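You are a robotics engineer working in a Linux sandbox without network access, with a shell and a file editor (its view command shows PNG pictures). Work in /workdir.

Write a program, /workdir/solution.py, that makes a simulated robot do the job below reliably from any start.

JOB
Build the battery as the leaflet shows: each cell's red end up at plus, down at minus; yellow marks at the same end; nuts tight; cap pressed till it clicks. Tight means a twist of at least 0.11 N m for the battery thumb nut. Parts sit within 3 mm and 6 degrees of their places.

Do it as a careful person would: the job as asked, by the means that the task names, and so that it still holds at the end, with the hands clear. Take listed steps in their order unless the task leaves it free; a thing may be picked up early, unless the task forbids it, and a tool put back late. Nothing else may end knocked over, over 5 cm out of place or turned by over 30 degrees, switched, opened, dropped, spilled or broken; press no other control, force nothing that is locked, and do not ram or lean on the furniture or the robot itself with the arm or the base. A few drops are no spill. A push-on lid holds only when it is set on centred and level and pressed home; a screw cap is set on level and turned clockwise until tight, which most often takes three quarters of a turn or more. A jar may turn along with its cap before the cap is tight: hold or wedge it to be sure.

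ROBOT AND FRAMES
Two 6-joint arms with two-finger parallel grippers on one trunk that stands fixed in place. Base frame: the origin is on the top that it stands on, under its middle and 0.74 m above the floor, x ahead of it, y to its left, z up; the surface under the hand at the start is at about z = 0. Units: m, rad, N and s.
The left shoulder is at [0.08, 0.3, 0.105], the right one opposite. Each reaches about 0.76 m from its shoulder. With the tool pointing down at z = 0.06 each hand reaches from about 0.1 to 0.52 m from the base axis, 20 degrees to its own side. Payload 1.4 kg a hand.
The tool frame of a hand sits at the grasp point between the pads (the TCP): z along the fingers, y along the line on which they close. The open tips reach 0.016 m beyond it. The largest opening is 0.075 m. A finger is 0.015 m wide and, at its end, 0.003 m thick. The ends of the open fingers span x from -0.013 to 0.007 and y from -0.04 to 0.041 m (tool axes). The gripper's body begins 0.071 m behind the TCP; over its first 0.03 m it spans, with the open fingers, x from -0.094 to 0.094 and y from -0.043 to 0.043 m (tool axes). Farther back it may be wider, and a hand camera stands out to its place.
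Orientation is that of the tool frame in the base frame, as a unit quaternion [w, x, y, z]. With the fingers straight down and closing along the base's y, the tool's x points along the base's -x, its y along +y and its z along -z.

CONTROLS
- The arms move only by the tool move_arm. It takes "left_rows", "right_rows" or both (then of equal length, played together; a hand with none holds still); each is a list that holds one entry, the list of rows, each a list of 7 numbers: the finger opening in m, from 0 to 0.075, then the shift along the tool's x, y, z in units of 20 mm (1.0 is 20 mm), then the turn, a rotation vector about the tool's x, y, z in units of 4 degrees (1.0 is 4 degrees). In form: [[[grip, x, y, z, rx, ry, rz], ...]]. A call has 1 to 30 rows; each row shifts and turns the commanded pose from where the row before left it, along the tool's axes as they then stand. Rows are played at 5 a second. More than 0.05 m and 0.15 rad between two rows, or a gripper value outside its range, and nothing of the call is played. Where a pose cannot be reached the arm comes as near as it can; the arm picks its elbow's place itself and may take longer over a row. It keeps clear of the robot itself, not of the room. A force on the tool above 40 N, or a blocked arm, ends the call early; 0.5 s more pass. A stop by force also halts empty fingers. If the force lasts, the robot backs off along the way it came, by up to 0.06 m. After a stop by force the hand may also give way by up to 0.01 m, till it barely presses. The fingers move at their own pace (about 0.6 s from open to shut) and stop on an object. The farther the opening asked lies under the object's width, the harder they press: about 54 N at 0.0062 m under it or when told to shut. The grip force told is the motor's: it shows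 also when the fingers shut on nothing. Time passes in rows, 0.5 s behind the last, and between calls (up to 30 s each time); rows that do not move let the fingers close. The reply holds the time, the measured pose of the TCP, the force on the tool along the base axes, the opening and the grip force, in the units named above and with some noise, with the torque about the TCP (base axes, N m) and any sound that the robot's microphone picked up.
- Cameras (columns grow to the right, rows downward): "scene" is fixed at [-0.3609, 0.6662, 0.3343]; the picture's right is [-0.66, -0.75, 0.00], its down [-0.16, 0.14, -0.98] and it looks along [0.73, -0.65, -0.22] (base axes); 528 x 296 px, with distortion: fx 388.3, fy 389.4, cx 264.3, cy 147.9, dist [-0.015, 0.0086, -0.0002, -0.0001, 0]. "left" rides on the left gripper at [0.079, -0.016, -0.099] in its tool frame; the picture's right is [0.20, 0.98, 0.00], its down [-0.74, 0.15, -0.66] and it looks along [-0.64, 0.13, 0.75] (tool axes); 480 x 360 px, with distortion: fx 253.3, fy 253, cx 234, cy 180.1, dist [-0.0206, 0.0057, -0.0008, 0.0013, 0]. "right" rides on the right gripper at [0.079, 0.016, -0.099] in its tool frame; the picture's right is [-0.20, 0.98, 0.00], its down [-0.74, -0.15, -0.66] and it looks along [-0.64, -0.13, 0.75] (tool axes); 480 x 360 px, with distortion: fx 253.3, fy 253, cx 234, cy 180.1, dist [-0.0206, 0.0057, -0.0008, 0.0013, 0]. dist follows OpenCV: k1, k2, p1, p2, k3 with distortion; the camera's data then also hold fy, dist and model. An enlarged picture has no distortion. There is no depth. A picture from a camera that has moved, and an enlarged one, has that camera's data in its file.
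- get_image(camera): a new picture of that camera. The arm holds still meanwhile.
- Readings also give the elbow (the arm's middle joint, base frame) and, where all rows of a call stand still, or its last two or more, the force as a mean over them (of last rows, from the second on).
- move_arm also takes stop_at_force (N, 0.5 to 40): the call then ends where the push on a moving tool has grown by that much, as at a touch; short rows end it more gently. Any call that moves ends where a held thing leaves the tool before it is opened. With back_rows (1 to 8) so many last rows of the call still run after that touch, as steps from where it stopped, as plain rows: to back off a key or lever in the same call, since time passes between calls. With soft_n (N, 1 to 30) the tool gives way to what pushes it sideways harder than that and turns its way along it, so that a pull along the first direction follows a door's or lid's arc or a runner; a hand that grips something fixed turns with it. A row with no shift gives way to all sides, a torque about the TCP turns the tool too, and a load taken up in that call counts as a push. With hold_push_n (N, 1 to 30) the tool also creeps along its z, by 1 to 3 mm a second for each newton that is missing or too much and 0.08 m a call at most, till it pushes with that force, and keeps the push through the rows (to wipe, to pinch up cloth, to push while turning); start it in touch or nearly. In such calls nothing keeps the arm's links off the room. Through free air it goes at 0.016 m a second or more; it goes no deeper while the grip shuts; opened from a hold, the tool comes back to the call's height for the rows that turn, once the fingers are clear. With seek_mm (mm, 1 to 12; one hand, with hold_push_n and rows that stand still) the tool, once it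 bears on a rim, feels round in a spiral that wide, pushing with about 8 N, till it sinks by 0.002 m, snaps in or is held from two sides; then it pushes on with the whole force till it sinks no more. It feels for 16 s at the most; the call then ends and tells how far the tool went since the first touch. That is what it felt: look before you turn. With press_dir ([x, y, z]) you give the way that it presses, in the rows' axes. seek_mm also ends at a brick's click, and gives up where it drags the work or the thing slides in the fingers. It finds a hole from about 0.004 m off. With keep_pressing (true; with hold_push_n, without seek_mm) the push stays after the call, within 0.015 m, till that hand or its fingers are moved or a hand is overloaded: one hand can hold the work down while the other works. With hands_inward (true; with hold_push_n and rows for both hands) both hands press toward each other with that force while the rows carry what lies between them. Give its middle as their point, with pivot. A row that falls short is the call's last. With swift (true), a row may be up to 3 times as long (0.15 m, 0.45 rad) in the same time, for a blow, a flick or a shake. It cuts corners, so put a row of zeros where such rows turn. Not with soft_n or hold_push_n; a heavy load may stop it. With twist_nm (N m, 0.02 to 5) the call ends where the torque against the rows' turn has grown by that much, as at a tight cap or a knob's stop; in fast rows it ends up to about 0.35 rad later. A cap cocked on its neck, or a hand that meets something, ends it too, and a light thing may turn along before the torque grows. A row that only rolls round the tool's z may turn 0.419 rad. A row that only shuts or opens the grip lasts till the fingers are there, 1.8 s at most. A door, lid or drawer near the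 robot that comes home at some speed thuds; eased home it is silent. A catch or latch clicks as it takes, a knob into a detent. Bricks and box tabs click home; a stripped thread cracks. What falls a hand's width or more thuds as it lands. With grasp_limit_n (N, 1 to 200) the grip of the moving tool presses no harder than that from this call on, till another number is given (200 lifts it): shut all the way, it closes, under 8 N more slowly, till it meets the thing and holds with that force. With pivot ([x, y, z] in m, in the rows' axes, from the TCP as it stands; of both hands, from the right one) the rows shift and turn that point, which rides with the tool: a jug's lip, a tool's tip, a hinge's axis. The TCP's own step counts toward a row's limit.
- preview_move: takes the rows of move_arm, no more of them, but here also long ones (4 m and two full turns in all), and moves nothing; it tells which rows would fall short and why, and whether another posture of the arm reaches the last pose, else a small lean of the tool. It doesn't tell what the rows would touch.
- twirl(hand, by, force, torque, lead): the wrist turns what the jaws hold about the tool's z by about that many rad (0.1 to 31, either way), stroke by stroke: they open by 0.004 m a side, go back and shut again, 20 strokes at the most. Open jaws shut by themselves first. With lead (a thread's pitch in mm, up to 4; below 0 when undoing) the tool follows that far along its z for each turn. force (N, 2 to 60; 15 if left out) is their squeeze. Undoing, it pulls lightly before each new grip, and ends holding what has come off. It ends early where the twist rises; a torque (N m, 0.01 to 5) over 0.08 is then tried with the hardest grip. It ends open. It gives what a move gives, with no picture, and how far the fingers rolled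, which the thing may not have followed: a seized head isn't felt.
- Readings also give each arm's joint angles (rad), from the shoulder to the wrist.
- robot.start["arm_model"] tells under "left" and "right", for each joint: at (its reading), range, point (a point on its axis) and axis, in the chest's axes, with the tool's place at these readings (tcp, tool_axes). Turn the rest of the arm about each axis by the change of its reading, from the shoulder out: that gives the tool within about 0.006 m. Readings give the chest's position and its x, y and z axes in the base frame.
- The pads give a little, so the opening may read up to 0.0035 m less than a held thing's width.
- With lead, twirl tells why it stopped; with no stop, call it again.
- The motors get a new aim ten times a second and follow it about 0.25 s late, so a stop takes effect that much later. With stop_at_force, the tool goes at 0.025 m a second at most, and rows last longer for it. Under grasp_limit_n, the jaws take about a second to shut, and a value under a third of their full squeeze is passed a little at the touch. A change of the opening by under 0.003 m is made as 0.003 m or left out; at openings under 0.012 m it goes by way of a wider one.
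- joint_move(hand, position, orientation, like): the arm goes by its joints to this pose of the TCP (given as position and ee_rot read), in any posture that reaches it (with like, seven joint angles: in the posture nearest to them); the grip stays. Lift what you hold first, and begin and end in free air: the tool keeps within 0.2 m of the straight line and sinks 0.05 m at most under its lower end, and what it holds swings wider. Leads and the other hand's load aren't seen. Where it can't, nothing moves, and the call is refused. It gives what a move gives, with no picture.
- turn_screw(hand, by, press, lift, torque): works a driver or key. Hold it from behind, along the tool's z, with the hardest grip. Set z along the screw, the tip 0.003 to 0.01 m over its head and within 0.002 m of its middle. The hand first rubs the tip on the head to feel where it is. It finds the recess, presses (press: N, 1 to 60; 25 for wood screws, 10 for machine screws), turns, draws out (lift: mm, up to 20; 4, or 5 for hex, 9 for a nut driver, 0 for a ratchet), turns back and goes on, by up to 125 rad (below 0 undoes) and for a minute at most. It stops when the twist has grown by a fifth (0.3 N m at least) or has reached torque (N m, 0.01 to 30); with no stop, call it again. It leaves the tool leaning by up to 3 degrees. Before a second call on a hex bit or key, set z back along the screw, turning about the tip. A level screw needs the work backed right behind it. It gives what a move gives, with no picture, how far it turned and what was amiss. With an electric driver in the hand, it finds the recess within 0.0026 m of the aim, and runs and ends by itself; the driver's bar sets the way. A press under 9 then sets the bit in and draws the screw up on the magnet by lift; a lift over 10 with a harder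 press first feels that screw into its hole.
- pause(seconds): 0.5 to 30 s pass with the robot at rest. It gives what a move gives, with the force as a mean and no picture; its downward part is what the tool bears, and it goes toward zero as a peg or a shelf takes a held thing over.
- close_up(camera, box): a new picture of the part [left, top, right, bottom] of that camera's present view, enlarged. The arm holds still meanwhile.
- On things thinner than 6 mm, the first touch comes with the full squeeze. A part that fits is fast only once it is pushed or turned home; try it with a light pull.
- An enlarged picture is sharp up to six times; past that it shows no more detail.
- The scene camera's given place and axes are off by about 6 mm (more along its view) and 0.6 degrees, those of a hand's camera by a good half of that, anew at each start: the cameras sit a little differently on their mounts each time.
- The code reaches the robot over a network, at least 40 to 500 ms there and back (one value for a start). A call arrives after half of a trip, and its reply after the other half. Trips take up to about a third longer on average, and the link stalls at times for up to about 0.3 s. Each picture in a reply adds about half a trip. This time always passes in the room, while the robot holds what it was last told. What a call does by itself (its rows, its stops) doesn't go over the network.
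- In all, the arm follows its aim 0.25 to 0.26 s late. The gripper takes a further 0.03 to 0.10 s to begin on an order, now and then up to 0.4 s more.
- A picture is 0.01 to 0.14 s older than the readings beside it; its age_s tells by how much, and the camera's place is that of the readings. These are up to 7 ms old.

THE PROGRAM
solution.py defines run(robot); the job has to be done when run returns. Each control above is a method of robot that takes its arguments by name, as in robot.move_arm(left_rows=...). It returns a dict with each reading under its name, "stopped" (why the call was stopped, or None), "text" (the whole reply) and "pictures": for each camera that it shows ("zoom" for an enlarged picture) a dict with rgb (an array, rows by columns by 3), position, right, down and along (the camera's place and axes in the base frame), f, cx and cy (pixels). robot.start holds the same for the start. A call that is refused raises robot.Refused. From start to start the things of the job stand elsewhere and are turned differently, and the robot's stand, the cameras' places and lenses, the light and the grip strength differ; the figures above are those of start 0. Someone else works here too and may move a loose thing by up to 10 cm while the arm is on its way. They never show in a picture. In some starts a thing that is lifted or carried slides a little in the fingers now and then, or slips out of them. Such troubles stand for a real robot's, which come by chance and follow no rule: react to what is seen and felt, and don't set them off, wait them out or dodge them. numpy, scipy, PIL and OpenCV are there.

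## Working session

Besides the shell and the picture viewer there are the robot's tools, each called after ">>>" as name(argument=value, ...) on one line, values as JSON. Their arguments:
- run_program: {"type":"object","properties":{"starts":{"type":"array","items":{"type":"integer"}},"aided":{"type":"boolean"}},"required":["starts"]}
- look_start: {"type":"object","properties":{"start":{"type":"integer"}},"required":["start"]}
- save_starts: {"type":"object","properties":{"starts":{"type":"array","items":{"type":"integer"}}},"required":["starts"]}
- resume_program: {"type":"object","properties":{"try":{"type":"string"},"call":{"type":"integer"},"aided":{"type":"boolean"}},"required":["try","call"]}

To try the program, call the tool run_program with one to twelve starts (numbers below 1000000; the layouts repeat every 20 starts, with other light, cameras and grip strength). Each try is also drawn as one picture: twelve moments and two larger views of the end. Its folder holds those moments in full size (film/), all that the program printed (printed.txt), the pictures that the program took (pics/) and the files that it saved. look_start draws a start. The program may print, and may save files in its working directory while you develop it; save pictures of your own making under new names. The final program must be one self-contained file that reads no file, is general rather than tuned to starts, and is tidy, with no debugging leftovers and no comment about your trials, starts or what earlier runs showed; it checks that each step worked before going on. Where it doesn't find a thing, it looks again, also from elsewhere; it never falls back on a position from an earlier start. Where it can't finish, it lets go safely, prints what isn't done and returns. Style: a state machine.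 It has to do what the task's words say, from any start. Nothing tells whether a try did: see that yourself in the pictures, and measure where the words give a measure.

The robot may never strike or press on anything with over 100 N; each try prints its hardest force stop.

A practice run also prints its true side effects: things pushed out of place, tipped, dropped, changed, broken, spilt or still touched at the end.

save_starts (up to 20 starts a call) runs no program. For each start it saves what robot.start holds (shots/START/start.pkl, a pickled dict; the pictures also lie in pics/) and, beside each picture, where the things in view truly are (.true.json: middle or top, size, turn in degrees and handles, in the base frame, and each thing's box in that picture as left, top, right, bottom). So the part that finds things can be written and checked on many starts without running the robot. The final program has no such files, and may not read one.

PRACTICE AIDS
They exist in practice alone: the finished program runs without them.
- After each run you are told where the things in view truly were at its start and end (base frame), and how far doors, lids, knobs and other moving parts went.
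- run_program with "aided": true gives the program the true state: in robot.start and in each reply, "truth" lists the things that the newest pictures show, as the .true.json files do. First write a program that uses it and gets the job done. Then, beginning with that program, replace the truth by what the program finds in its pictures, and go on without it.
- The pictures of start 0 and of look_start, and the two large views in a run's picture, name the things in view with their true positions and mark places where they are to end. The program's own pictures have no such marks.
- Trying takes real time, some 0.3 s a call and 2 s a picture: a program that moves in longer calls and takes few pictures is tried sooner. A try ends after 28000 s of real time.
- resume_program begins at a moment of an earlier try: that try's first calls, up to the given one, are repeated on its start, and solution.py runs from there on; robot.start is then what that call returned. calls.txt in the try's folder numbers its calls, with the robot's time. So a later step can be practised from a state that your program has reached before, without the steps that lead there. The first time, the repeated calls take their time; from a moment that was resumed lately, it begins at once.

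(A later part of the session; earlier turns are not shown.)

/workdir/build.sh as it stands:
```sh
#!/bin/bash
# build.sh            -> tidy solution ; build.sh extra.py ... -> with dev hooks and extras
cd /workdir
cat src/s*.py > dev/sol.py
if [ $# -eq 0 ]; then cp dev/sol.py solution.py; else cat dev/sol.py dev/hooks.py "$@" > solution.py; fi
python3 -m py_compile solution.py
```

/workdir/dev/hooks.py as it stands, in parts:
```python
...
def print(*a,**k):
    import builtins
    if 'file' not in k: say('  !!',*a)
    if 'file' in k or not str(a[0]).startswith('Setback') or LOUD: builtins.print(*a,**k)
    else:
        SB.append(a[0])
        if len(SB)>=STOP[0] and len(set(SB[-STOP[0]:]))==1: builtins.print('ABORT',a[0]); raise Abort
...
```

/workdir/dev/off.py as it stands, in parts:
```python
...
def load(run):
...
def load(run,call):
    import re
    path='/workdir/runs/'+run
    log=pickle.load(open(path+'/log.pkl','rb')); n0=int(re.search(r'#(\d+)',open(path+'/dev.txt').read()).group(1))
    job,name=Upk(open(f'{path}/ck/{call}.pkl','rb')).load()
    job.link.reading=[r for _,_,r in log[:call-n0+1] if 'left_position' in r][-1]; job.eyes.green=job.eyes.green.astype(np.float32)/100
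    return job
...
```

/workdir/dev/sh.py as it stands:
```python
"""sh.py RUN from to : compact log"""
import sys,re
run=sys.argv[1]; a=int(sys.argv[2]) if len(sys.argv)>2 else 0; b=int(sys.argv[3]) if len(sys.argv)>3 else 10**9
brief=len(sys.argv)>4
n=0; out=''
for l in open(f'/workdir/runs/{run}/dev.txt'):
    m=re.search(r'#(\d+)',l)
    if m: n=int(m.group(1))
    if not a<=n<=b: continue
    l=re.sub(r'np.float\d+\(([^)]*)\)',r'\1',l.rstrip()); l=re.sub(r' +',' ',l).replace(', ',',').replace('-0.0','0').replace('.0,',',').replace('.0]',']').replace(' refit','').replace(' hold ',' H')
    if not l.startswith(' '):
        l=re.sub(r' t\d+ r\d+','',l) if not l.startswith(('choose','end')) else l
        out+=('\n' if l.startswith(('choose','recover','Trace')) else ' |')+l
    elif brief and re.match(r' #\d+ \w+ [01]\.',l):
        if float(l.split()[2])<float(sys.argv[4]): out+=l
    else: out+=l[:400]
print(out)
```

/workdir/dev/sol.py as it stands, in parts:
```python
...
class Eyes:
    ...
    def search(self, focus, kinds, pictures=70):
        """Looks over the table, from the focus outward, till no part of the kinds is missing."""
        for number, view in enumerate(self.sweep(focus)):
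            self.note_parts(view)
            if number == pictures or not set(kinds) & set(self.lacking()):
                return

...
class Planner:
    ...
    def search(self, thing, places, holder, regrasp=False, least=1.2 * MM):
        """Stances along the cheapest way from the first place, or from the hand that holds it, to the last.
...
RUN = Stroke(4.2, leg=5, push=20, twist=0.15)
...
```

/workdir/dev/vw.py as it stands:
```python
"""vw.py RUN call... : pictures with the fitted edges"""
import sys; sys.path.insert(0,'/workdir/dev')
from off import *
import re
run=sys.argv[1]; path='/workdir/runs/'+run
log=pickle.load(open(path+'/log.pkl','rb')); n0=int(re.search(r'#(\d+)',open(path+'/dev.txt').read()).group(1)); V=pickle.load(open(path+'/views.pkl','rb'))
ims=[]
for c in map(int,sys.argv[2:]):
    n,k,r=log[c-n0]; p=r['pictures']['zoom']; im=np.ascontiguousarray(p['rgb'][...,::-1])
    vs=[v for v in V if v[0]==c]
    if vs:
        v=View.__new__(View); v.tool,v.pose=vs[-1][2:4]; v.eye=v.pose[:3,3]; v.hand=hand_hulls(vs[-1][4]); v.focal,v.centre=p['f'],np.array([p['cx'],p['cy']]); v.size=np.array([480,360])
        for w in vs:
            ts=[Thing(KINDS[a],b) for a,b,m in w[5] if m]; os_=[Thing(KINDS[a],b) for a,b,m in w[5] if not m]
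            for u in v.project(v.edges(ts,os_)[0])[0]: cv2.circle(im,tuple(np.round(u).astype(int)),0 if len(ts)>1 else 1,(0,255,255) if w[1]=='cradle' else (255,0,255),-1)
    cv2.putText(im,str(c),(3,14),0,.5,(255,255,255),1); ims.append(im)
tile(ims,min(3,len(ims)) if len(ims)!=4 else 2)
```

View /workdir/tmp/a.png

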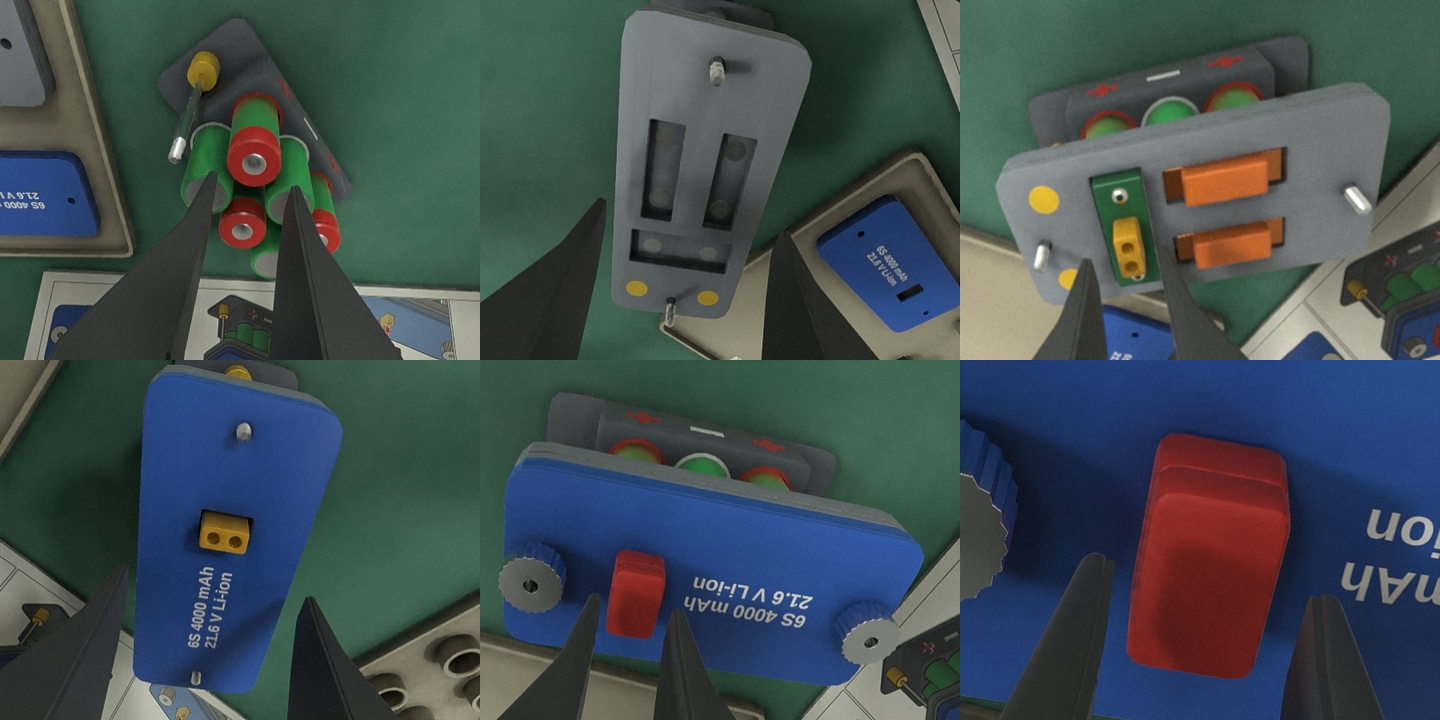

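```bash
cd /workdir && grep -v "refit cradle 0\.[5-9]\|refit cradle 1\|stock" runs/047_start10/dev.txt | grep -B5 -A6 "Setback" | cut -c1-170 | tr '\n' '|' | sed 's/  */ /g' | cut -c1-4200; echo; echo; grep -v "refit cradle 0\.[5-9]\|refit cradle 1\|stock" runs/047_start16/dev.txt | grep -B5 -A12 "Setback" | cut -c1-170 | tr '\n' '|' | sed 's/  */ /g'
```

```text
 #178 hold cell 0.84 n62 [0.4, 0.6, -0.0] [0.2, -0.6, 0.4] |carry #178 t232 r121 | plan cell l60(20,6) l0(20,6) l0(32,5)| #181 hold cell 0.97 n61 [0.6, 0.2, -0.1] [0.0, -0.4, 0.0] | sink left -2.4 F 0.8| !! Setback: the left arm was kept from its goal.|recover #192 t253 r130 |choose_part #193 t258 r131 cell 2|take #193 t258 r131 | plan cell l0(20,6) l0(32,5)| #197 refit cell 1.00 n134 [-1.3, 0.5, -0.1] [0.6, -0.5, 0.1] | #206 hold cell 1.00 n103 [-0.2, -0.2, -0.0] [-0.7, -0.3, 0.0] |--| plan cell l30(18,5) r45(18,5) r45(16,3) l0(16,3) l0(29,7)| #247 hold cell 0.96 n69 [-0.2, -0.9, 0.0] [-0.3, 0.3, -0.5] | sink left 1.0 F 5.0|take #258 t342 r172 | plan cell r45(18,4) r45(16,3) l0(16,3) l0(29,7)| !! Setback: the left arm was kept from its goal.|recover #260 t344 r173 |choose_part #261 t345 r173 cell 3|take #261 t345 r173 | plan cell r45(18,4) r45(16,3) l0(16,3) l0(29,7)| #265 refit cell 0.95 n112 [-1.3, 2.8, 0.6] [-0.2, -0.0, 0.1] | #274 hold cell 0.87 n63 [0.4, -0.2, -0.0] [-0.4, -0.0, -0.4] |--| #523 refit holder 0.93 n411 [1.0, 1.5, -0.5] [-0.0, 0.1, 0.4] | #530 hold holder 0.92 n367 [0.3, 0.0, 0.2] [-0.1, -0.0, 0.2] |carry #530 t666 r324 | plan top holder l0(31,7)| #531 move_arm {} {'stopped': 'stopped in row 5 (left hand): the held thing left the tool; the commanded pose is now the measured one', 'heard': 'thud', 'stopped in row| !! Setback: the left arm was stopped in row 5 (left hand): the held thing left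 the tool; the commanded pose is now the measured one.|recover #531 t669 r325 | !! Setback: the top holder has slipped out of the fingers.|recover #532 t670 r326 |choose_part #533 t671 r326 top holder|take #535 t671 r327 | plan top holder l0(18,2) l0(31,7)| #538 refit holder 0.97 n394 [0.9, 1.7, -0.3] [0.4, -0.0, 0.2] | #545 hold holder 0.91 n363 [0.5, 0.8, 0.4] [0.1, -0.1, 0.1] |--|tighten #1523 t1975 r1206 | creep 0.91 |choose_part #1547 t2016 r1244 dust cap|tighten #1547 t2016 r1244 | creep 1.37 | !! Setback: the left arm cannot reach far enough.|recover #1571 t2067 r1299 |choose_part #1572 t2068 r1301 dust cap|tighten #1572 t2068 r1301 | creep 1.03 |choose_part #1596 t2112 r1349 dust cap|tighten #1596 t2112 r1349 |


 run 4.19 | run 4.05 | run 3.03 |choose_part #1061 t1311 r765 thumb nut 2|take #1061 t1311 r765 | !! Setback: no way was found to bring the thumb nut to its place.|recover #1061 t1311 r822 |choose_part #1061 t1311 r822 thumb nut 2|take #1081 t1359 r843 | plan thumb nut r31(64,-28) r30(36,-28) r0(36,-28) r1(38,-18)| #1084 refit nut 1.00 n61 [2.1, 0.4, 0.4] [-0.2, 0.1, -0.1] | #1092 hold nut 0.93 n45 [-1.0, -0.3, -0.5] [0.0, 0.5, -0.0] |carry #1092 t1376 r854 | plan thumb nut r31(36,-28) r0(36,-28) r1(38,-18)| #1095 hold nut 1.00 n45 [-0.9, -0.3, -0.5] [-0.0, 0.3, 0.0] | sink left -0.7 F 6.1|take #1108 t1393 r864 | plan thumb nut r0(36,-28) r1(38,-18)|
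```

```bash
cd /workdir && ./build.sh /dev/null && tail -3 solution.py | cut -c1-100
```

```text
wrap(Eyes,'measure_hold',after=_hold)
VIEW=[None]
wrap(Eyes,'shoot',after=lambda v,*a,**k: VIEW.__setitem__(0,v))
```

>>> run_program(starts=[22,23,24,65,27,28], aided=true)

```text
start 22: the program ran to its end; ended at 2722 s after 1860 calls; force stops 0; side effects: none; picture: runs/048_start22/film.png
truly, at the start (base frame, m): cell cradle middle [0.284, 0.196, 0.048], turned 99.0 degrees; round cell middle [0.233, 0.413, 0.039], turned -27.0 degrees; round cell middle [0.332, 0.453, 0.039], turned -90.0 degrees; round cell middle [0.207, 0.36, 0.035], turned 134.0 degrees; round cell middle [0.332, 0.395, 0.039], turned -90.0 degrees; round cell middle [0.272, 0.338, 0.039], turned -90.0 degrees; round cell middle [0.332, 0.338, 0.039], turned -90.0 degrees; link bar middle [0.131, -0.076, 0.005], turned 81.0 degrees; link bar middle [0.279, -0.181, 0.009], turned 2.0 degrees; top holder middle [0.264, -0.036, 0.011], turned -84.0 degrees; terminal block middle [0.324, -0.128, 0.015], turned -84.0 degrees; battery cover middle [0.353, -0.026, 0.009], turned -84.0 degrees; battery thumb nut middle [0.382, -0.122, 0.01], turned -84.0 degrees; battery thumb nut middle [0.387, -0.169, 0.01], turned -84.0 degrees; dust cap middle [0.268, -0.129, 0.011], turned -13.0 degrees; battery kit tray middle [0.301, -0.082, 0.005], turned -84.0 degrees
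truly, at the end (base frame, m): cell cradle middle [0.288, 0.208, 0.048], turned 54.0 degrees; round cell middle [0.284, 0.181, 0.039], turned 166.0 degrees; round cell middle [0.313, 0.221, 0.039], turned 173.0 degrees; round cell middle [0.263, 0.195, 0.039], turned 143.0 degrees; round cell middle [0.293, 0.236, 0.039], turned 143.0 degrees; round cell middle [0.278, 0.216, 0.039], turned -152.0 degrees; top holder middle [0.288, 0.209, 0.074], turned 53.0 degrees; battery cover middle [0.288, 0.209, 0.086], turned 53.0 degrees; battery thumb nut middle [0.319, 0.25, 0.096], turned -118.0 degrees; battery thumb nut middle [0.257, 0.166, 0.096], turned 115.0 degrees; dust cap middle [0.301, 0.227, 0.098], turned -126.0 degrees; cell tray middle [0.294, 0.395, 0.01], turned -90.0 degrees; battery kit tray middle [0.301, -0.082, 0.005], turned -84.0 degrees
The battery is built.
5 setbacks

start 23: the program ran to its end; ended at 2574 s after 1621 calls; force stops 0; side effects: pack cap is still touched; picture: runs/048_start23/film.png
truly, at the start (base frame, m): cell cradle middle [0.303, 0.11, 0.048], turned -113.0 degrees; round cell middle [0.272, 0.403, 0.039], turned -90.0 degrees; round cell middle [0.332, 0.403, 0.039], turned -90.0 degrees; round cell middle [0.246, 0.343, 0.039], turned -111.0 degrees; round cell middle [0.298, 0.335, 0.039], turned 65.0 degrees; round cell middle [0.272, 0.288, 0.039], turned -90.0 degrees; round cell middle [0.332, 0.288, 0.039], turned -90.0 degrees; link bar middle [0.142, -0.207, 0.005], turned -82.0 degrees; link bar middle [0.287, -0.227, 0.009], turned -128.0 degrees; top holder middle [0.263, -0.07, 0.011], turned -91.0 degrees; terminal block middle [0.362, -0.193, 0.015], turned -123.0 degrees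; battery cover middle [0.353, -0.072, 0.009], turned -91.0 degrees; battery thumb nut middle [0.413, -0.171, 0.006], turned -76.0 degrees; battery thumb nut middle [0.206, -0.088, 0.01], turned 120.0 degrees; dust cap middle [0.342, -0.237, 0.011], turned 118.0 degrees; cell tray middle [0.294, 0.345, 0.01], turned -90.0 degrees
truly, at the end (base frame, m): cell cradle middle [0.298, 0.121, 0.048], turned -137.0 degrees; round cell middle [0.288, 0.094, 0.039], turned 118.0 degrees; round cell middle [0.306, 0.112, 0.039], turned -94.0 degrees; top holder middle [0.298, 0.12, 0.074], turned -137.0 degrees; battery cover middle [0.298, 0.12, 0.086], turned -137.0 degrees; battery thumb nut middle [0.336, 0.156, 0.096], turned 168.0 degrees; dust cap middle [0.342, -0.237, 0.119], turned 97.0 degrees; battery kit tray middle [0.293, -0.121, 0.005], turned -91.0 degrees; cell tray middle [0.294, 0.345, 0.01], turned -90.0 degrees; battery leaflet middle [0.574, 0.101, 0.133], turned -88.0 degrees
ABORT Setback: no way was found to bring the dust cap to its place.
5 setbacks

start 24: the program ran to its end; ended at 2458 s after 1619 calls; force stops 0; side effects: none; picture: runs/048_start24/film.png
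truly, at the start (base frame, m): cell cradle middle [0.272, 0.072, 0.048], turned -156.0 degrees; round cell middle [0.257, 0.405, 0.039], turned -91.0 degrees; round cell middle [0.291, 0.4, 0.039], turned 87.0 degrees; round cell middle [0.255, 0.347, 0.039], turned -91.0 degrees; round cell middle [0.296, 0.362, 0.039], turned -38.0 degrees; round cell middle [0.254, 0.29, 0.039], turned -91.0 degrees; round cell middle [0.314, 0.288, 0.039], turned -91.0 degrees; link bar middle [0.423, -0.269, 0.005], turned -103.0 degrees; top holder middle [0.251, -0.068, 0.011], turned -93.0 degrees; terminal block middle [0.257, -0.222, 0.015], turned 119.0 degrees; battery cover middle [0.362, -0.08, 0.009], turned -90.0 degrees; battery thumb nut middle [0.425, -0.207, 0.006], turned -102.0 degrees; battery thumb nut middle [0.368, -0.224, 0.01], turned 138.0 degrees; battery leaflet middle [0.507, 0.238, 0.133], turned -83.0 degrees; cell tray middle [0.277, 0.347, 0.01], turned -91.0 degrees; battery kit tray middle [0.304, -0.13, 0.005], turned -90.0 degrees
truly, at the end (base frame, m): cell cradle middle [0.272, 0.072, 0.048], turned 161.0 degrees; round cell middle [0.276, 0.084, 0.039], turned -53.0 degrees; battery cover middle [0.272, 0.072, 0.086], turned 161.0 degrees; battery thumb nut middle [0.223, 0.089, 0.096], turned 45.0 degrees; dust cap middle [0.251, 0.079, 0.098], turned -19.0 degrees; cell tray middle [0.277, 0.347, 0.01], turned -91.0 degrees; battery kit tray middle [0.304, -0.13, 0.005], turned -90.0 degrees; battery leaflet middle [0.507, 0.238, 0.133], turned -83.0 degrees
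The battery is built.
3 setbacks

start 65: the program ran to its end; ended at 3210 s after 1858 calls; force stops 0; side effects: none; picture: runs/048_start65/film.png
truly, at the start (base frame, m): cell cradle middle [0.295, 0.123, 0.048], turned -22.0 degrees; round cell middle [0.238, 0.408, 0.039], turned 106.0 degrees; round cell middle [0.348, 0.384, 0.039], turned 123.0 degrees; round cell middle [0.242, 0.343, 0.039], turned 129.0 degrees; round cell middle [0.332, 0.345, 0.039], turned -90.0 degrees; round cell middle [0.248, 0.298, 0.039], turned -112.0 degrees; round cell middle [0.332, 0.288, 0.039], turned -90.0 degrees; link bar middle [0.268, -0.198, 0.009], turned -90.0 degrees; top holder middle [0.272, -0.08, 0.011], turned -90.0 degrees; terminal block middle [0.322, -0.178, 0.015], turned -90.0 degrees; battery cover middle [0.362, -0.08, 0.009], turned -90.0 degrees; battery thumb nut middle [0.38, -0.178, 0.01], turned -90.0 degrees; battery thumb nut middle [0.419, -0.265, 0.008], turned 15.0 degrees; dust cap middle [0.382, -0.229, 0.011], turned 81.0 degrees; cell tray middle [0.294, 0.345, 0.01], turned -90.0 degrees; battery leaflet middle [0.558, 0.165, 0.133], turned -96.0 degrees
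truly, at the end (base frame, m): cell cradle middle [0.318, 0.134, 0.048], turned -94.0 degrees; round cell middle [0.303, 0.11, 0.039], turned 76.0 degrees; round cell middle [0.328, 0.108, 0.039], turned 8.0 degrees; round cell middle [0.307, 0.16, 0.039], turned 98.0 degrees; round cell middle [0.332, 0.158, 0.039], turned -22.0 degrees; round cell middle [0.306, 0.135, 0.039], turned -104.0 degrees; round cell middle [0.33, 0.133, 0.039], turned -154.0 degrees; top holder middle [0.318, 0.134, 0.074], turned -94.0 degrees; battery cover middle [0.318, 0.134, 0.085], turned -94.0 degrees; battery thumb nut middle [0.314, 0.082, 0.096], turned 92.0 degrees; battery thumb nut middle [0.321, 0.186, 0.096], turned -111.0 degrees; dust cap middle [0.317, 0.111, 0.098], turned -94.0 degrees; cell tray middle [0.294, 0.345, 0.01], turned -90.0 degrees; battery kit tray middle [0.304, -0.13, 0.005], turned -90.0 degrees; battery leaflet middle [0.558, 0.165, 0.133], turned -96.0 degrees
The battery is built.
1 setbacks

start 27: the program ran to its end; ended at 3036 s after 2018 calls; force stops 0; side effects: none; picture: runs/048_start27/film.png
truly, at the start (base frame, m): cell cradle middle [0.294, 0.104, 0.048], turned 150.0 degrees; round cell middle [0.3, 0.407, 0.039], turned -92.0 degrees; round cell middle [0.36, 0.405, 0.039], turned -92.0 degrees; round cell middle [0.298, 0.349, 0.039], turned -92.0 degrees; round cell middle [0.358, 0.348, 0.039], turned -92.0 degrees; round cell middle [0.316, 0.275, 0.039], turned 166.0 degrees; round cell middle [0.356, 0.29, 0.039], turned -92.0 degrees; link bar middle [0.264, -0.204, 0.009], turned -84.0 degrees; top holder middle [0.256, -0.086, 0.011], turned -84.0 degrees; terminal block middle [0.316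, -0.178, 0.015], turned -84.0 degrees; battery cover middle [0.345, -0.077, 0.009], turned -84.0 degrees; battery thumb nut middle [0.37, -0.265, 0.006], turned 72.0 degrees; battery thumb nut middle [0.339, -0.225, 0.01], turned -150.0 degrees; dust cap middle [0.42, -0.203, 0.007], turned -166.0 degrees; cell tray middle [0.32, 0.349, 0.01], turned -92.0 degrees; battery leaflet middle [0.554, 0.191, 0.133], turned -88.0 degrees
truly, at the end (base frame, m): cell cradle middle [0.28, 0.117, 0.048], turned 92.0 degrees; round cell middle [0.267, 0.142, 0.039], turned 121.0 degrees; round cell middle [0.292, 0.142, 0.039], turned -90.0 degrees; round cell middle [0.269, 0.091, 0.039], turned -135.0 degrees; round cell middle [0.293, 0.092, 0.039], turned 171.0 degrees; round cell middle [0.268, 0.116, 0.039], turned 122.0 degrees; round cell middle [0.293, 0.118, 0.039], turned -77.0 degrees; top holder middle [0.28, 0.117, 0.074], turned 92.0 degrees; battery cover middle [0.28, 0.117, 0.086], turned 92.0 degrees; battery thumb nut middle [0.282, 0.065, 0.096], turned -117.0 degrees; battery thumb nut middle [0.279, 0.169, 0.096], turned 22.0 degrees; dust cap middle [0.279, 0.14, 0.098], turned 92.0 degrees; cell tray middle [0.319, 0.348, 0.01], turned -92.0 degrees; battery kit tray middle [0.298, -0.135, 0.005], turned -86.0 degrees; battery leaflet middle [0.554, 0.191, 0.133], turned -88.0 degrees
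The battery is built.
7 setbacks

start 28: the program ran to its end; ended at 1038 s after 632 calls; force stops 0; side effects: pack cell is still touched; picture: runs/048_start28/film.png
truly, at the start (base frame, m): cell cradle middle [0.247, 0.135, 0.048], turned 155.0 degrees; round cell middle [0.2, 0.389, 0.039], turned -12.0 degrees; round cell middle [0.276, 0.427, 0.04], turned 127.0 degrees; round cell middle [0.222, 0.345, 0.039], turned -90.0 degrees; round cell middle [0.282, 0.345, 0.039], turned -90.0 degrees; round cell middle [0.192, 0.305, 0.039], turned 133.0 degrees; round cell middle [0.282, 0.287, 0.039], turned -90.0 degrees; link bar middle [0.102, -0.166, 0.005], turned 141.0 degrees; link bar middle [0.218, -0.198, 0.009], turned -90.0 degrees; top holder middle [0.222, -0.08, 0.011], turned -90.0 degrees; terminal block middle [0.272, -0.178, 0.015], turned -90.0 degrees; battery cover middle [0.312, -0.08, 0.009], turned -90.0 degrees; battery thumb nut middle [0.35, -0.175, 0.01], turned 71.0 degrees; battery thumb nut middle [0.303, -0.213, 0.01], turned 99.0 degrees; dust cap middle [0.163, -0.103, 0.011], turned 98.0 degrees; cell tray middle [0.244, 0.345, 0.01], turned -90.0 degrees
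truly, at the end (base frame, m): cell cradle middle [0.207, 0.061, 0.027], turned 151.0 degrees; round cell middle [0.19, 0.081, 0.015], turned -32.0 degrees; round cell middle [0.22, 0.296, 0.183], turned 150.0 degrees; round cell middle [0.201, 0.003, 0.022], turned 114.0 degrees; round cell middle [0.178, -0.005, 0.02], turned 3.0 degrees; round cell middle [0.212, 0.069, 0.015], turned -22.0 degrees; link bar middle [0.102, -0.166, 0.005], turned 141.0 degrees; top holder middle [0.222, -0.094, 0.011], turned -85.0 degrees; terminal block middle [0.272, -0.178, 0.015], turned -90.0 degrees; battery cover middle [0.312, -0.08, 0.009], turned -90.0 degrees; battery thumb nut middle [0.35, -0.175, 0.01], turned 71.0 degrees; battery thumb nut middle [0.303, -0.213, 0.01], turned 99.0 degrees; dust cap middle [0.163, -0.103, 0.011], turned 98.0 degrees; cell tray middle [0.272, 0.316, 0.01], turned -50.0 degrees; battery kit tray middle [0.254, -0.13, 0.005], turned -90.0 degrees; battery leaflet middle [0.535, 0.137, 0.133], turned -90.0 degrees
ABORT Setback: the cradle was not found again.
7 setbacks
```

```bash
cd /workdir && cat > dev/sb.sh <<'E'
#!/bin/bash
# sb.sh RUN [before after chars]: context of setbacks
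grep -v "refit cradle 0\.[5-9]\|refit cradle 1\|stock\|choose_part\|^recover" /workdir/runs/$1/dev.txt | grep -B${2:-3} -A${3:-1} "!! Setback\|Traceback" | cut -c1-130 | tr '\n' '|' | sed 's/  */ /g; s/ t[0-9]* r[0-9]* //g; s/Setback: //g' | cut -c1-${4:-3000}; echo
E
chmod +x dev/sb.sh; dev/sb.sh 048_start28 5 2 4000
```

```text
 #268 hold cell 0.88 n65 [-0.1, -0.4, -0.1] [-0.1, 0.6, -0.1] |carry #268| plan cell l45(13,59) l30(13,59) l60(19,7) l0(19,7) l0(27,12)| #271 hold cell 0.95 n43 [-0.3, 0.2, 2.0] [-0.6, 10.0, -0.4] slid| sink left 9.6 F 5.9| !! the left arm cannot reach far enough.|take #281| plan cell l30(13,58) l60(19,7) l0(19,7) l0(27,12)|--| #504 hold cell 0.84 n102 [-0.2, -0.1, -0.3] [0.1, 0.5, 0.0] |carry #504| plan cell l1(23,16)| #507 hold cell 0.99 n99 [-0.3, -0.0, -0.2] [0.1, 0.6, -0.0] | #508 refit cradle 0.00 n762 [1.8, -0.6, 0.0] [-0.0, -0.0, 3.7] wide| !! the cradle is no longer where it was.| !! the cradle was not found again.| !! the cradle was not found again.| !! the cradle was not found again.| !! the cradle was not found again.| !! the cradle was not found again.|end #632 r666|
```

View /workdir/runs/048_start28/film.png

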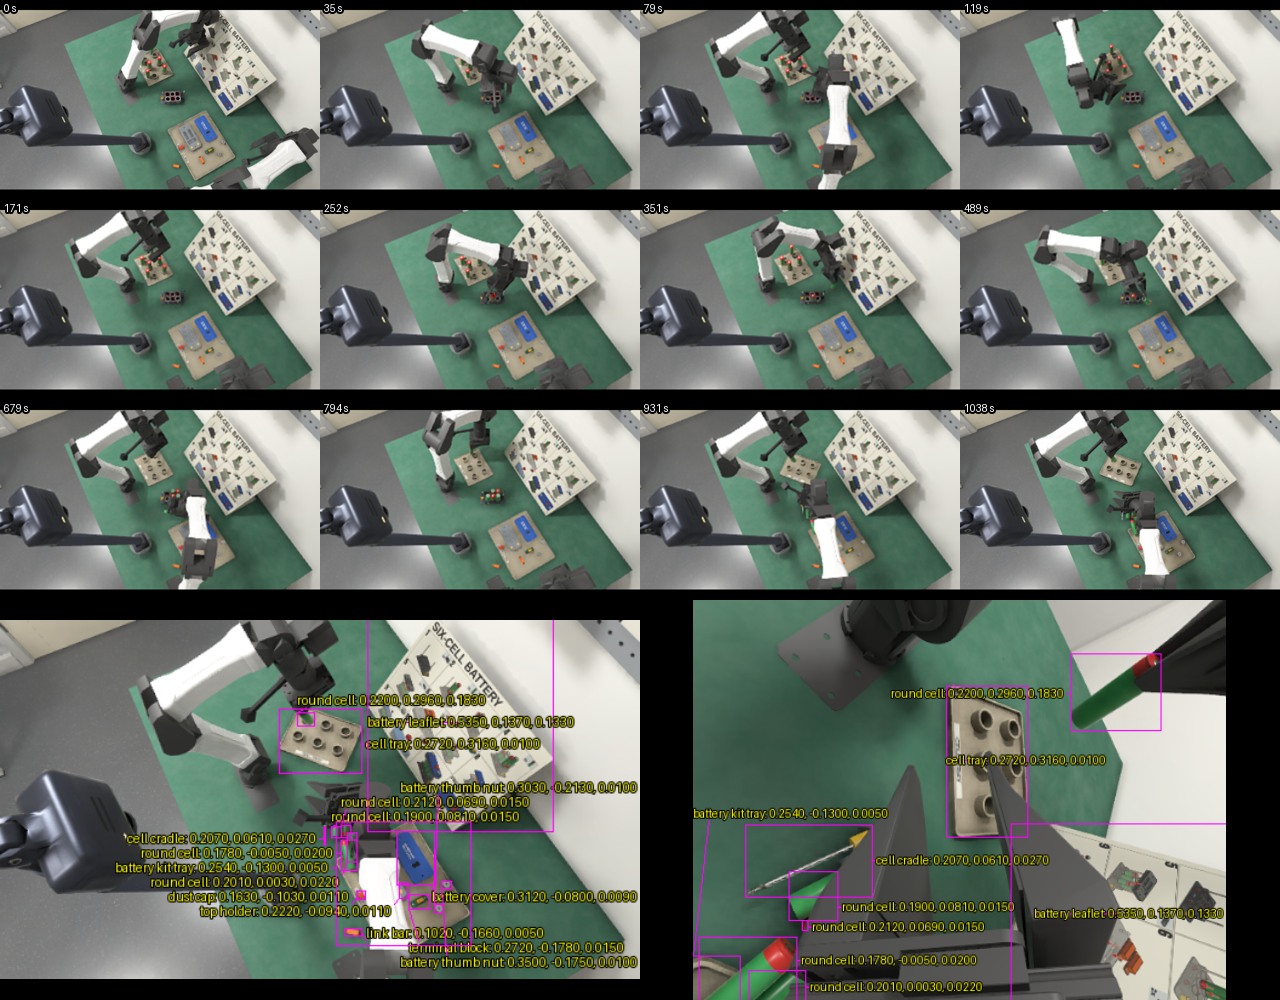

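```bash
cd /workdir && cat dev/calls.py | head -20; python3 dev/sh.py 048_start28 470 509 | cut -c1-900; python3 - <<'E'
import pickle,numpy as np
np.set_printoptions(precision=2,suppress=True,linewidth=200)
log=pickle.load(open('runs/048_start28/log.pkl','rb'))
for c in range(494,510):
    n,k,r=log[c]
    rows=k.get('left_rows') or k.get('right_rows')
    print(c,n,list(k)[0][:5],len(rows[0]) if rows else '','t%.1f'%r['t'],np.array(r.get('left_position',[0]))*100,np.array(r.get('left_joint angles',[0])),r.get('heard'),r.get('stopped'))
print(log[505][2]['text'][:700])
E
```

```text
"""calls.py RUN from to [side]"""
import pickle,sys,re
run=sys.argv[1]; lo,hi=int(sys.argv[2]),int(sys.argv[3])
log=pickle.load(open(f'/workdir/runs/{run}/log.pkl','rb')); n0=int(re.search(r'#(\d+)',open(f'/workdir/runs/{run}/dev.txt').read()).group(1))
for i,(n,k,r) in enumerate(log,n0):
    if not lo<=i<=hi: continue
    if 'left_position' in r:
        s='left' if 'left_rows' in k else 'right'; R=k.get(s+'_rows',[[]])[0]
        print(i,s[0],len(R),*[round(v*1000,1) for v in r[s+'_position']],'g%.1f'%(r[s+'_finger_gap']*1000),'F',*r[s+'_contact_force'],'T',r[s+'_torque'][2],'j',r[s+'_joint angles'][-1],*[f'{a[:4]}={b}' for a,b in k.items() if not a.endswith('rows')],(r.get('stopped') or '')[:60])
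    else: print(i,n,[(*t['centre'],t['yaw']) for t in r.get('truth') or [] if 'cradle' in t['name']])
 #470 Hcell 0.98 n89 [-0.4,0.2,-0.1] [-0.4,-0.2,0] |carry #470 plan cell l0(22,14) #473 Hcell 1.00 n80 [-0.4,0.1,-0.2] [-0.4,-0.2,0] #474 cradle 0.76 n439 [1.4,0.2,-0.2] [0.3,0,0.4] |insert #475 #480 cradle 0.77 n528 [-0.2,-0.4,0] [0.2,-0.1,-0.2] wide sink left -0.6 F 0.2 |release #489 |check #492 #493 cradle 0.79 n608 [-0.3,-0.4,0] [0,-0.2,-0.2] wide #494 cell 0.94 n50 [-0.6,-0.5,-0.2] [-0.6,0.3,0]
choose_part #494 t784 r476 cell 6 |take #494 plan cell l0(28,43) l0(23,16) #497 cell 0.98 n107 [-1.2,-1.1,0.1] [-0.6,0.4,-0.1] #504 Hcell 0.84 n102 [-0.2,-0.1,-0.3] [0.1,0.5,0] |carry #504 plan cell l1(23,16) #507 Hcell 0.99 n99 [-0.3,0,-0.2] [0.1,0.6,0] #508 cradle 0.00 n762 [1.8,-0.6,0] [0,0,3.7] wide !! Setback: the cradle is no longer where it was.
recover #508 !! Setback: the cradle was not found again.Traceback (most recent call last):
  File "<stdin>", line 7, in <module>
KeyError: 't'
```

```bash
cd /workdir && cat > dev/jt.py <<'E'
"""jt.py RUN from to : moves with joints, and true cradle/tray"""
import pickle,numpy as np,sys,re
np.set_printoptions(precision=2,suppress=True,linewidth=200)
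run=sys.argv[1]
log=pickle.load(open(f'/workdir/runs/{run}/log.pkl','rb')); n0=int(re.search(r'#(\d+)',open(f'/workdir/runs/{run}/dev.txt').read()).group(1))
for c in range(int(sys.argv[2]),int(sys.argv[3])+1):
    n,k,r=log[c-n0]
    if n=='move_arm':
        s='left' if 'left_rows' in k else 'right'
        print(c,s[0],len(k[s+'_rows'][0]),'t%.0f'%r['t'],np.round(np.array(r[s+'_position'])*1000).astype(int),np.array(r[s+'_joint angles'])[[0,1,3,4,5,6]],np.round(r[s+'_contact_force']).astype(int),r.get('heard') or '',(r.get('stopped') or '')[:50],'REACH' if 'reach' in r['text'] else '')
    else: print(c,k.get('camera','')[:1],[(t['name'][-6:],*[round(v*1000) for v in t['centre']],t['yaw']) for t in r.get('truth') or [] if 'cradle' in t['name'] or 'cell tray' in t['name']])
E
python3 dev/jt.py 048_start28 492 535; python3 dev/vw.py 048_start28 493 507 508
```

```text
492 l 3 t784 [219 133 109] [ 0.65 -0.09  1.97  1.25  1.57  1.01] [ 0  0 -1]   
493 l [('cradle', 246, 135, 48, 155.0), ('l tray', 244, 345, 10, -90.0)]
494 l [('cradle', 246, 135, 48, 155.0), ('l tray', 244, 345, 10, -90.0)]
495 l 2 t787 [219 133 111] [ 0.65 -0.09  1.97  1.25  1.57  1.01] [ 1  0 -1]   
496 l 13 t791 [276 430 110] [-0.4   0.01  1.88  1.24  1.58 -0.88] [0 0 0]   
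497 l [('cradle', 246, 135, 48, 155.0), ('l tray', 244, 345, 10, -90.0)]
498 l 2 t792 [277 429  92] [-0.4   0.04  1.92  1.19  1.58 -0.89] [0 2 2]   
499 l 1 t794 [277 430  84] [-0.4   0.05  1.94  1.16  1.58 -0.89] [2 0 3]   
500 l 1 t795 [277 430  78] [-0.4   0.05  1.97  1.13  1.58 -0.89] [0 0 1]   
501 l 2 t796 [277 429  78] [-0.4   0.05  1.97  1.13  1.58 -0.88] [0 1 1]   
502 l 5 t798 [279 429 101] [-0.39  0.04  1.88  1.23  1.58 -0.88] [-4 -1 -4]   
503 l 3 t799 [279 430 101] [-0.39  0.04  1.88  1.23  1.58 -0.88] [ 0  0 -3]   
504 l [('cradle', 246, 135, 48, 155.0), ('l tray', 247, 347, 27, -90.0)]
505 l 15 t804 [239 177 124] [ 0.47 -0.13  1.94  1.3   1.59  0.83] [1 2 1]   
506 l 3 t806 [239 177 124] [ 0.47 -0.13  1.94  1.3   1.59  0.83] [0 2 0]   
507 l [('cradle', 207, 60, 27, 152.0), ('l tray', 282, 103, 64, -39.0)]
508 l [('cradle', 207, 60, 27, 152.0), ('l tray', 282, 103, 64, -39.0)]
509 l 3 t808 [239 177 124] [ 0.47 -0.12  1.94  1.3   1.59  0.83] [0 1 0]   
510 l 11 t811 [235 176 177] [ 0.48 -0.1   1.71  1.53  1.59  0.84] [-1  2 -4]   REACH
511 l 5 t814 [210 299 218] [ 0.01 -0.5   1.8   1.51  1.58  0.01] [ 0  0 -1]   
512 r 10 t817 [169 -24 168] [ 0.74 -0.16  2.03  1.05  0.96  1.48] [1 0 0]   
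513 r [('cradle', 207, 61, 27, 151.0), ('l tray', 248, 215, 129, -61.0)]
514 r 4 t819 [193 -44 192] [ 0.74 -0.26  1.94  1.09  1.2   1.33] [ 0  0 -2]   
515 r [('cradle', 207, 61, 27, 151.0), ('l tray', 272, 316, 11, -50.0)]
516 r 6 t823 [ 99  82 192] [1.18 0.13 1.58 1.13 1.15 1.63] [-1 -2 -1]   
517 r [('cradle', 207, 61, 27, 151.0), ('l tray', 272, 316, 10, -50.0)]
518 r 8 t826 [165  -1 139] [1.07 0.3  1.44 1.41 1.42 0.64] [-2 -5 -3]   
519 r [('cradle', 207, 61, 27, 151.0)]
520 r 18 t831 [293  53 176] [ 1.08  0.44  1.09  1.45  1.54 -1.69] [-1 -2 -2]   
521 r [('cradle', 207, 61, 27, 151.0), ('l tray', 272, 316, 10, -50.0)]
522 r 5 t834 [365  -2 246] [ 0.91  0.26  1.16  1.31  1.66 -1.72] [-1  0  0]   
523 r [('cradle', 207, 61, 27, 151.0), ('l tray', 272, 316, 10, -50.0)]
524 r 6 t837 [257  49 239] [ 0.97  0.17  1.25  1.33  1.11 -1.78] [2 2 4]   
525 r [('cradle', 207, 61, 27, 151.0), ('l tray', 272, 316, 10, -50.0)]
526 r 9 t840 [263  49 168] [ 1.34  0.4   1.34  1.38  2.07 -1.79] [ 0 -5 -2]   
527 r [('cradle', 207, 61, 27, 151.0), ('l tray', 272, 316, 10, -50.0)]
528 r 7 t844 [420 -15 251] [ 0.79  0.46  0.84  1.45  1.65 -1.79] [2 2 0]   
529 r [('cradle', 207, 61, 27, 151.0), ('l tray', 272, 316, 10, -50.0)]
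530 r 23 t850 [ 59 166 158] [1.35 0.22 1.73 0.57 1.2  1.66] [4 7 2]   
531 r [('cradle', 207, 61, 27, 151.0), ('l tray', 272, 316, 10, -50.0)]
532 r 12 t854 [400 -36 118] [0.48 0.23 1.73 0.82 1.36 1.91] [-1  0 -1]   
533 r [('cradle', 207, 61, 27, 151.0)]
534 r 17 t859 [ 29 178 268] [1.54 0.39 0.94 1.29 1.53 1.95] [ 0 -1  0]   
535 r [('cradle', 207, 61, 27, 151.0), ('l tray', 272, 316, 10, -50.0)]
```

View /workdir/tmp/a.png

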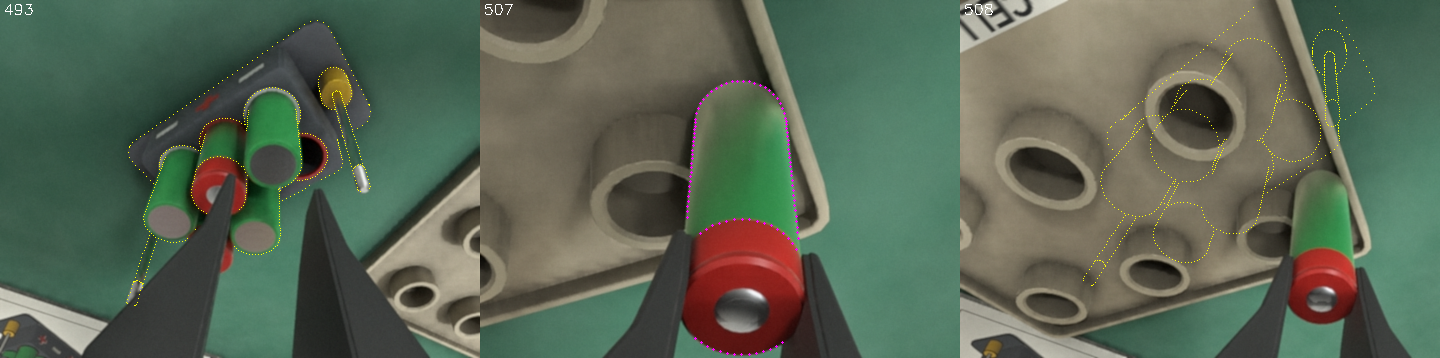

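```bash
cd /workdir && grep -n "CELL_TRAY\|KIT_TRAY\|TRAY_FLOOR\|def tray\|SOCKET" src/s2_shapes.py | head; sed -n '/^class Thing/,/^[A-Z]/p' src/s2_shapes.py | head -50; sed -n '/def tray/,/KIT_TRAY/p' src/s2_shapes.py | head -30; ls shots/8 shots/8/pics; python3 -c "
import json;d=json.load(open('shots/8/pics/000_left.true.json'));print(str(d)[:600])"
```

```text
220:KIT_TRAY = Kind('kit tray', [
226:CELL_TRAY = Kind('cell tray', [Solid('beige', (190, 150), 10, (0, 10)),
231:TRAY_FLOOR = 4 * MM
class Thing:
    def __init__(self, kind, pose):
        self.kind, self.pose = kind, pose

    @property
    def middle(self):
        return apply(self.pose, self.kind.middle)

    def distance(self, points):
        local = apply(inverse(self.pose), points)
        return np.min([solid.distance(local) for solid in self.kind.bulk], axis=0)

    def overlaps(self, other):
        core = (self.kind.hull + self.kind.middle) / 2
        return other.distance(apply(self.pose, core)).min() < 0


# A finger by height: the tool's z, its back and front edge in x, and its thickness.
FINGER = np.array([(16, -6, 7, 3), (7, -13, 7, 4.6), (-13, -32, 7, 7), (-33, -55, 7, 13),
shots/8:
pics
start.pkl

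shots/8/pics:
000_left.json
000_left.png
000_left.true.json
000_right.json
000_right.png
000_right.true.json
000_scene.json
000_scene.png
000_scene.true.json
{'time_s': 0.0, 'things': [{'name': 'cell cradle', 'centre': [0.247, 0.135, 0.048], 'size': [0.124, 0.058, 0.096], 'yaw': 155.0, 'tilt': 0, 'foot_top_z': [0.0, 0.096]}, {'name': 'round cell', 'centre': [0.2, 0.389, 0.039], 'size': [0.021, 0.021, 0.07], 'yaw': -12.0, 'tilt': 0, 'foot_top_z': [0.004, 0.074]}, {'name': 'round cell', 'centre': [0.276, 0.427, 0.04], 'size': [0.021, 0.021, 0.07], 'yaw': 127.0, 'tilt': 1, 'foot_top_z': [0.005, 0.075]}, {'name': 'round cell', 'centre': [0.222, 0.345, 0.039], 'size': [0.021, 0.021, 0.07], 'yaw': -90.0, 'tilt': 0, 'foot_top_z': [0.004, 0.074]}, {'name':
```

```bash
cd /workdir && cat tmp/g2.py | head -40; cat dev/res.sh; cat build.sh
```

```text
"""g2.py LAYOUTS : plans every step offline on the true layout"""
import sys; sys.path.insert(0,'/workdir/tmp')
from g1 import *
for n in map(int,sys.argv[1:]):
    link,room,eyes=layout(n); J=Job.__new__(Job); J.link,J.arms,J.room,J.eyes=link,link.arms,room,eyes; J.planner=Planner(room,eyes); J.build=room.of_kind(CRADLE)[:1]; J.turned={}; s=f'{n}: '; T=0
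    for a in link.arms: link.reading=dict(link.reading); j=np.array(link.reading[a.side+'_joint angles']); j[JOINTS]=a.home; link.reading[a.side+'_joint angles']=j
    for step in STEPS:
        loose=[t for t in room.of_kind(step.kind) if t not in J.build]; up=step.base[:3,2]
        if not loose: s+='- '; J.build.append(Thing(step.kind,step.place(J.cradle,step.seat))); room.things.append(J.build[-1]); continue
        t=min(loose,key=lambda thing: length(thing.middle-J.cradle.middle)-thing.pose[:3,2]@up); t0=time.time()
        try: w=J.planner.plan(t,J.goal(step)); s+='%s%d '%(w[-1].arm.side[0],len(w)//2)
        except Setback: s+='NONE(%s) '%step.name
        T+=time.time()-t0; t.pose=step.place(J.cradle,step.seat); J.build.append(t)
        if step.kind is NUT:
            try:
                st=J.planner.stance_to_turn(t); an=np.arange(-30,31)*.14; jj,rm,_=st.arm.solve(turned_about(t.middle,an)@st.tool); ok=(rm>JOINT_MARGIN)&(room.arm_clearance(st.arm,jj,J.build)[0]>.004).all(1)
                s+='[%s%.1f] '%(st.arm.side[0],.14*(np.argmin(np.r_[ok[30:],False])+np.argmin(np.r_[ok[30::-1],False])-2))
            except Setback: s+='NOTURN '
    print(s,'%.0fs'%T,flush=True)
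#!/bin/bash
# res.sh RUN CALL STATE [extra files] : build a solution that resumes from a checkpoint
cd /workdir; run=$1; call=$2; st=$3; shift 3
python3 -c "
import base64,zlib
print('RESUME=',repr(('$st' if '$st'!='-' else None,$call,base64.b64encode(zlib.compress(open('runs/$run/ck/$call.pkl','rb').read())).decode())))" > tmp/resume.py
./build.sh tmp/resume.py "$@"
#!/bin/bash
# build.sh            -> tidy solution ; build.sh extra.py ... -> with dev hooks and extras
cd /workdir
cat src/s*.py > dev/sol.py
if [ $# -eq 0 ]; then cp dev/sol.py solution.py; else cat dev/sol.py dev/hooks.py "$@" > solution.py; fi
python3 -m py_compile solution.py
```

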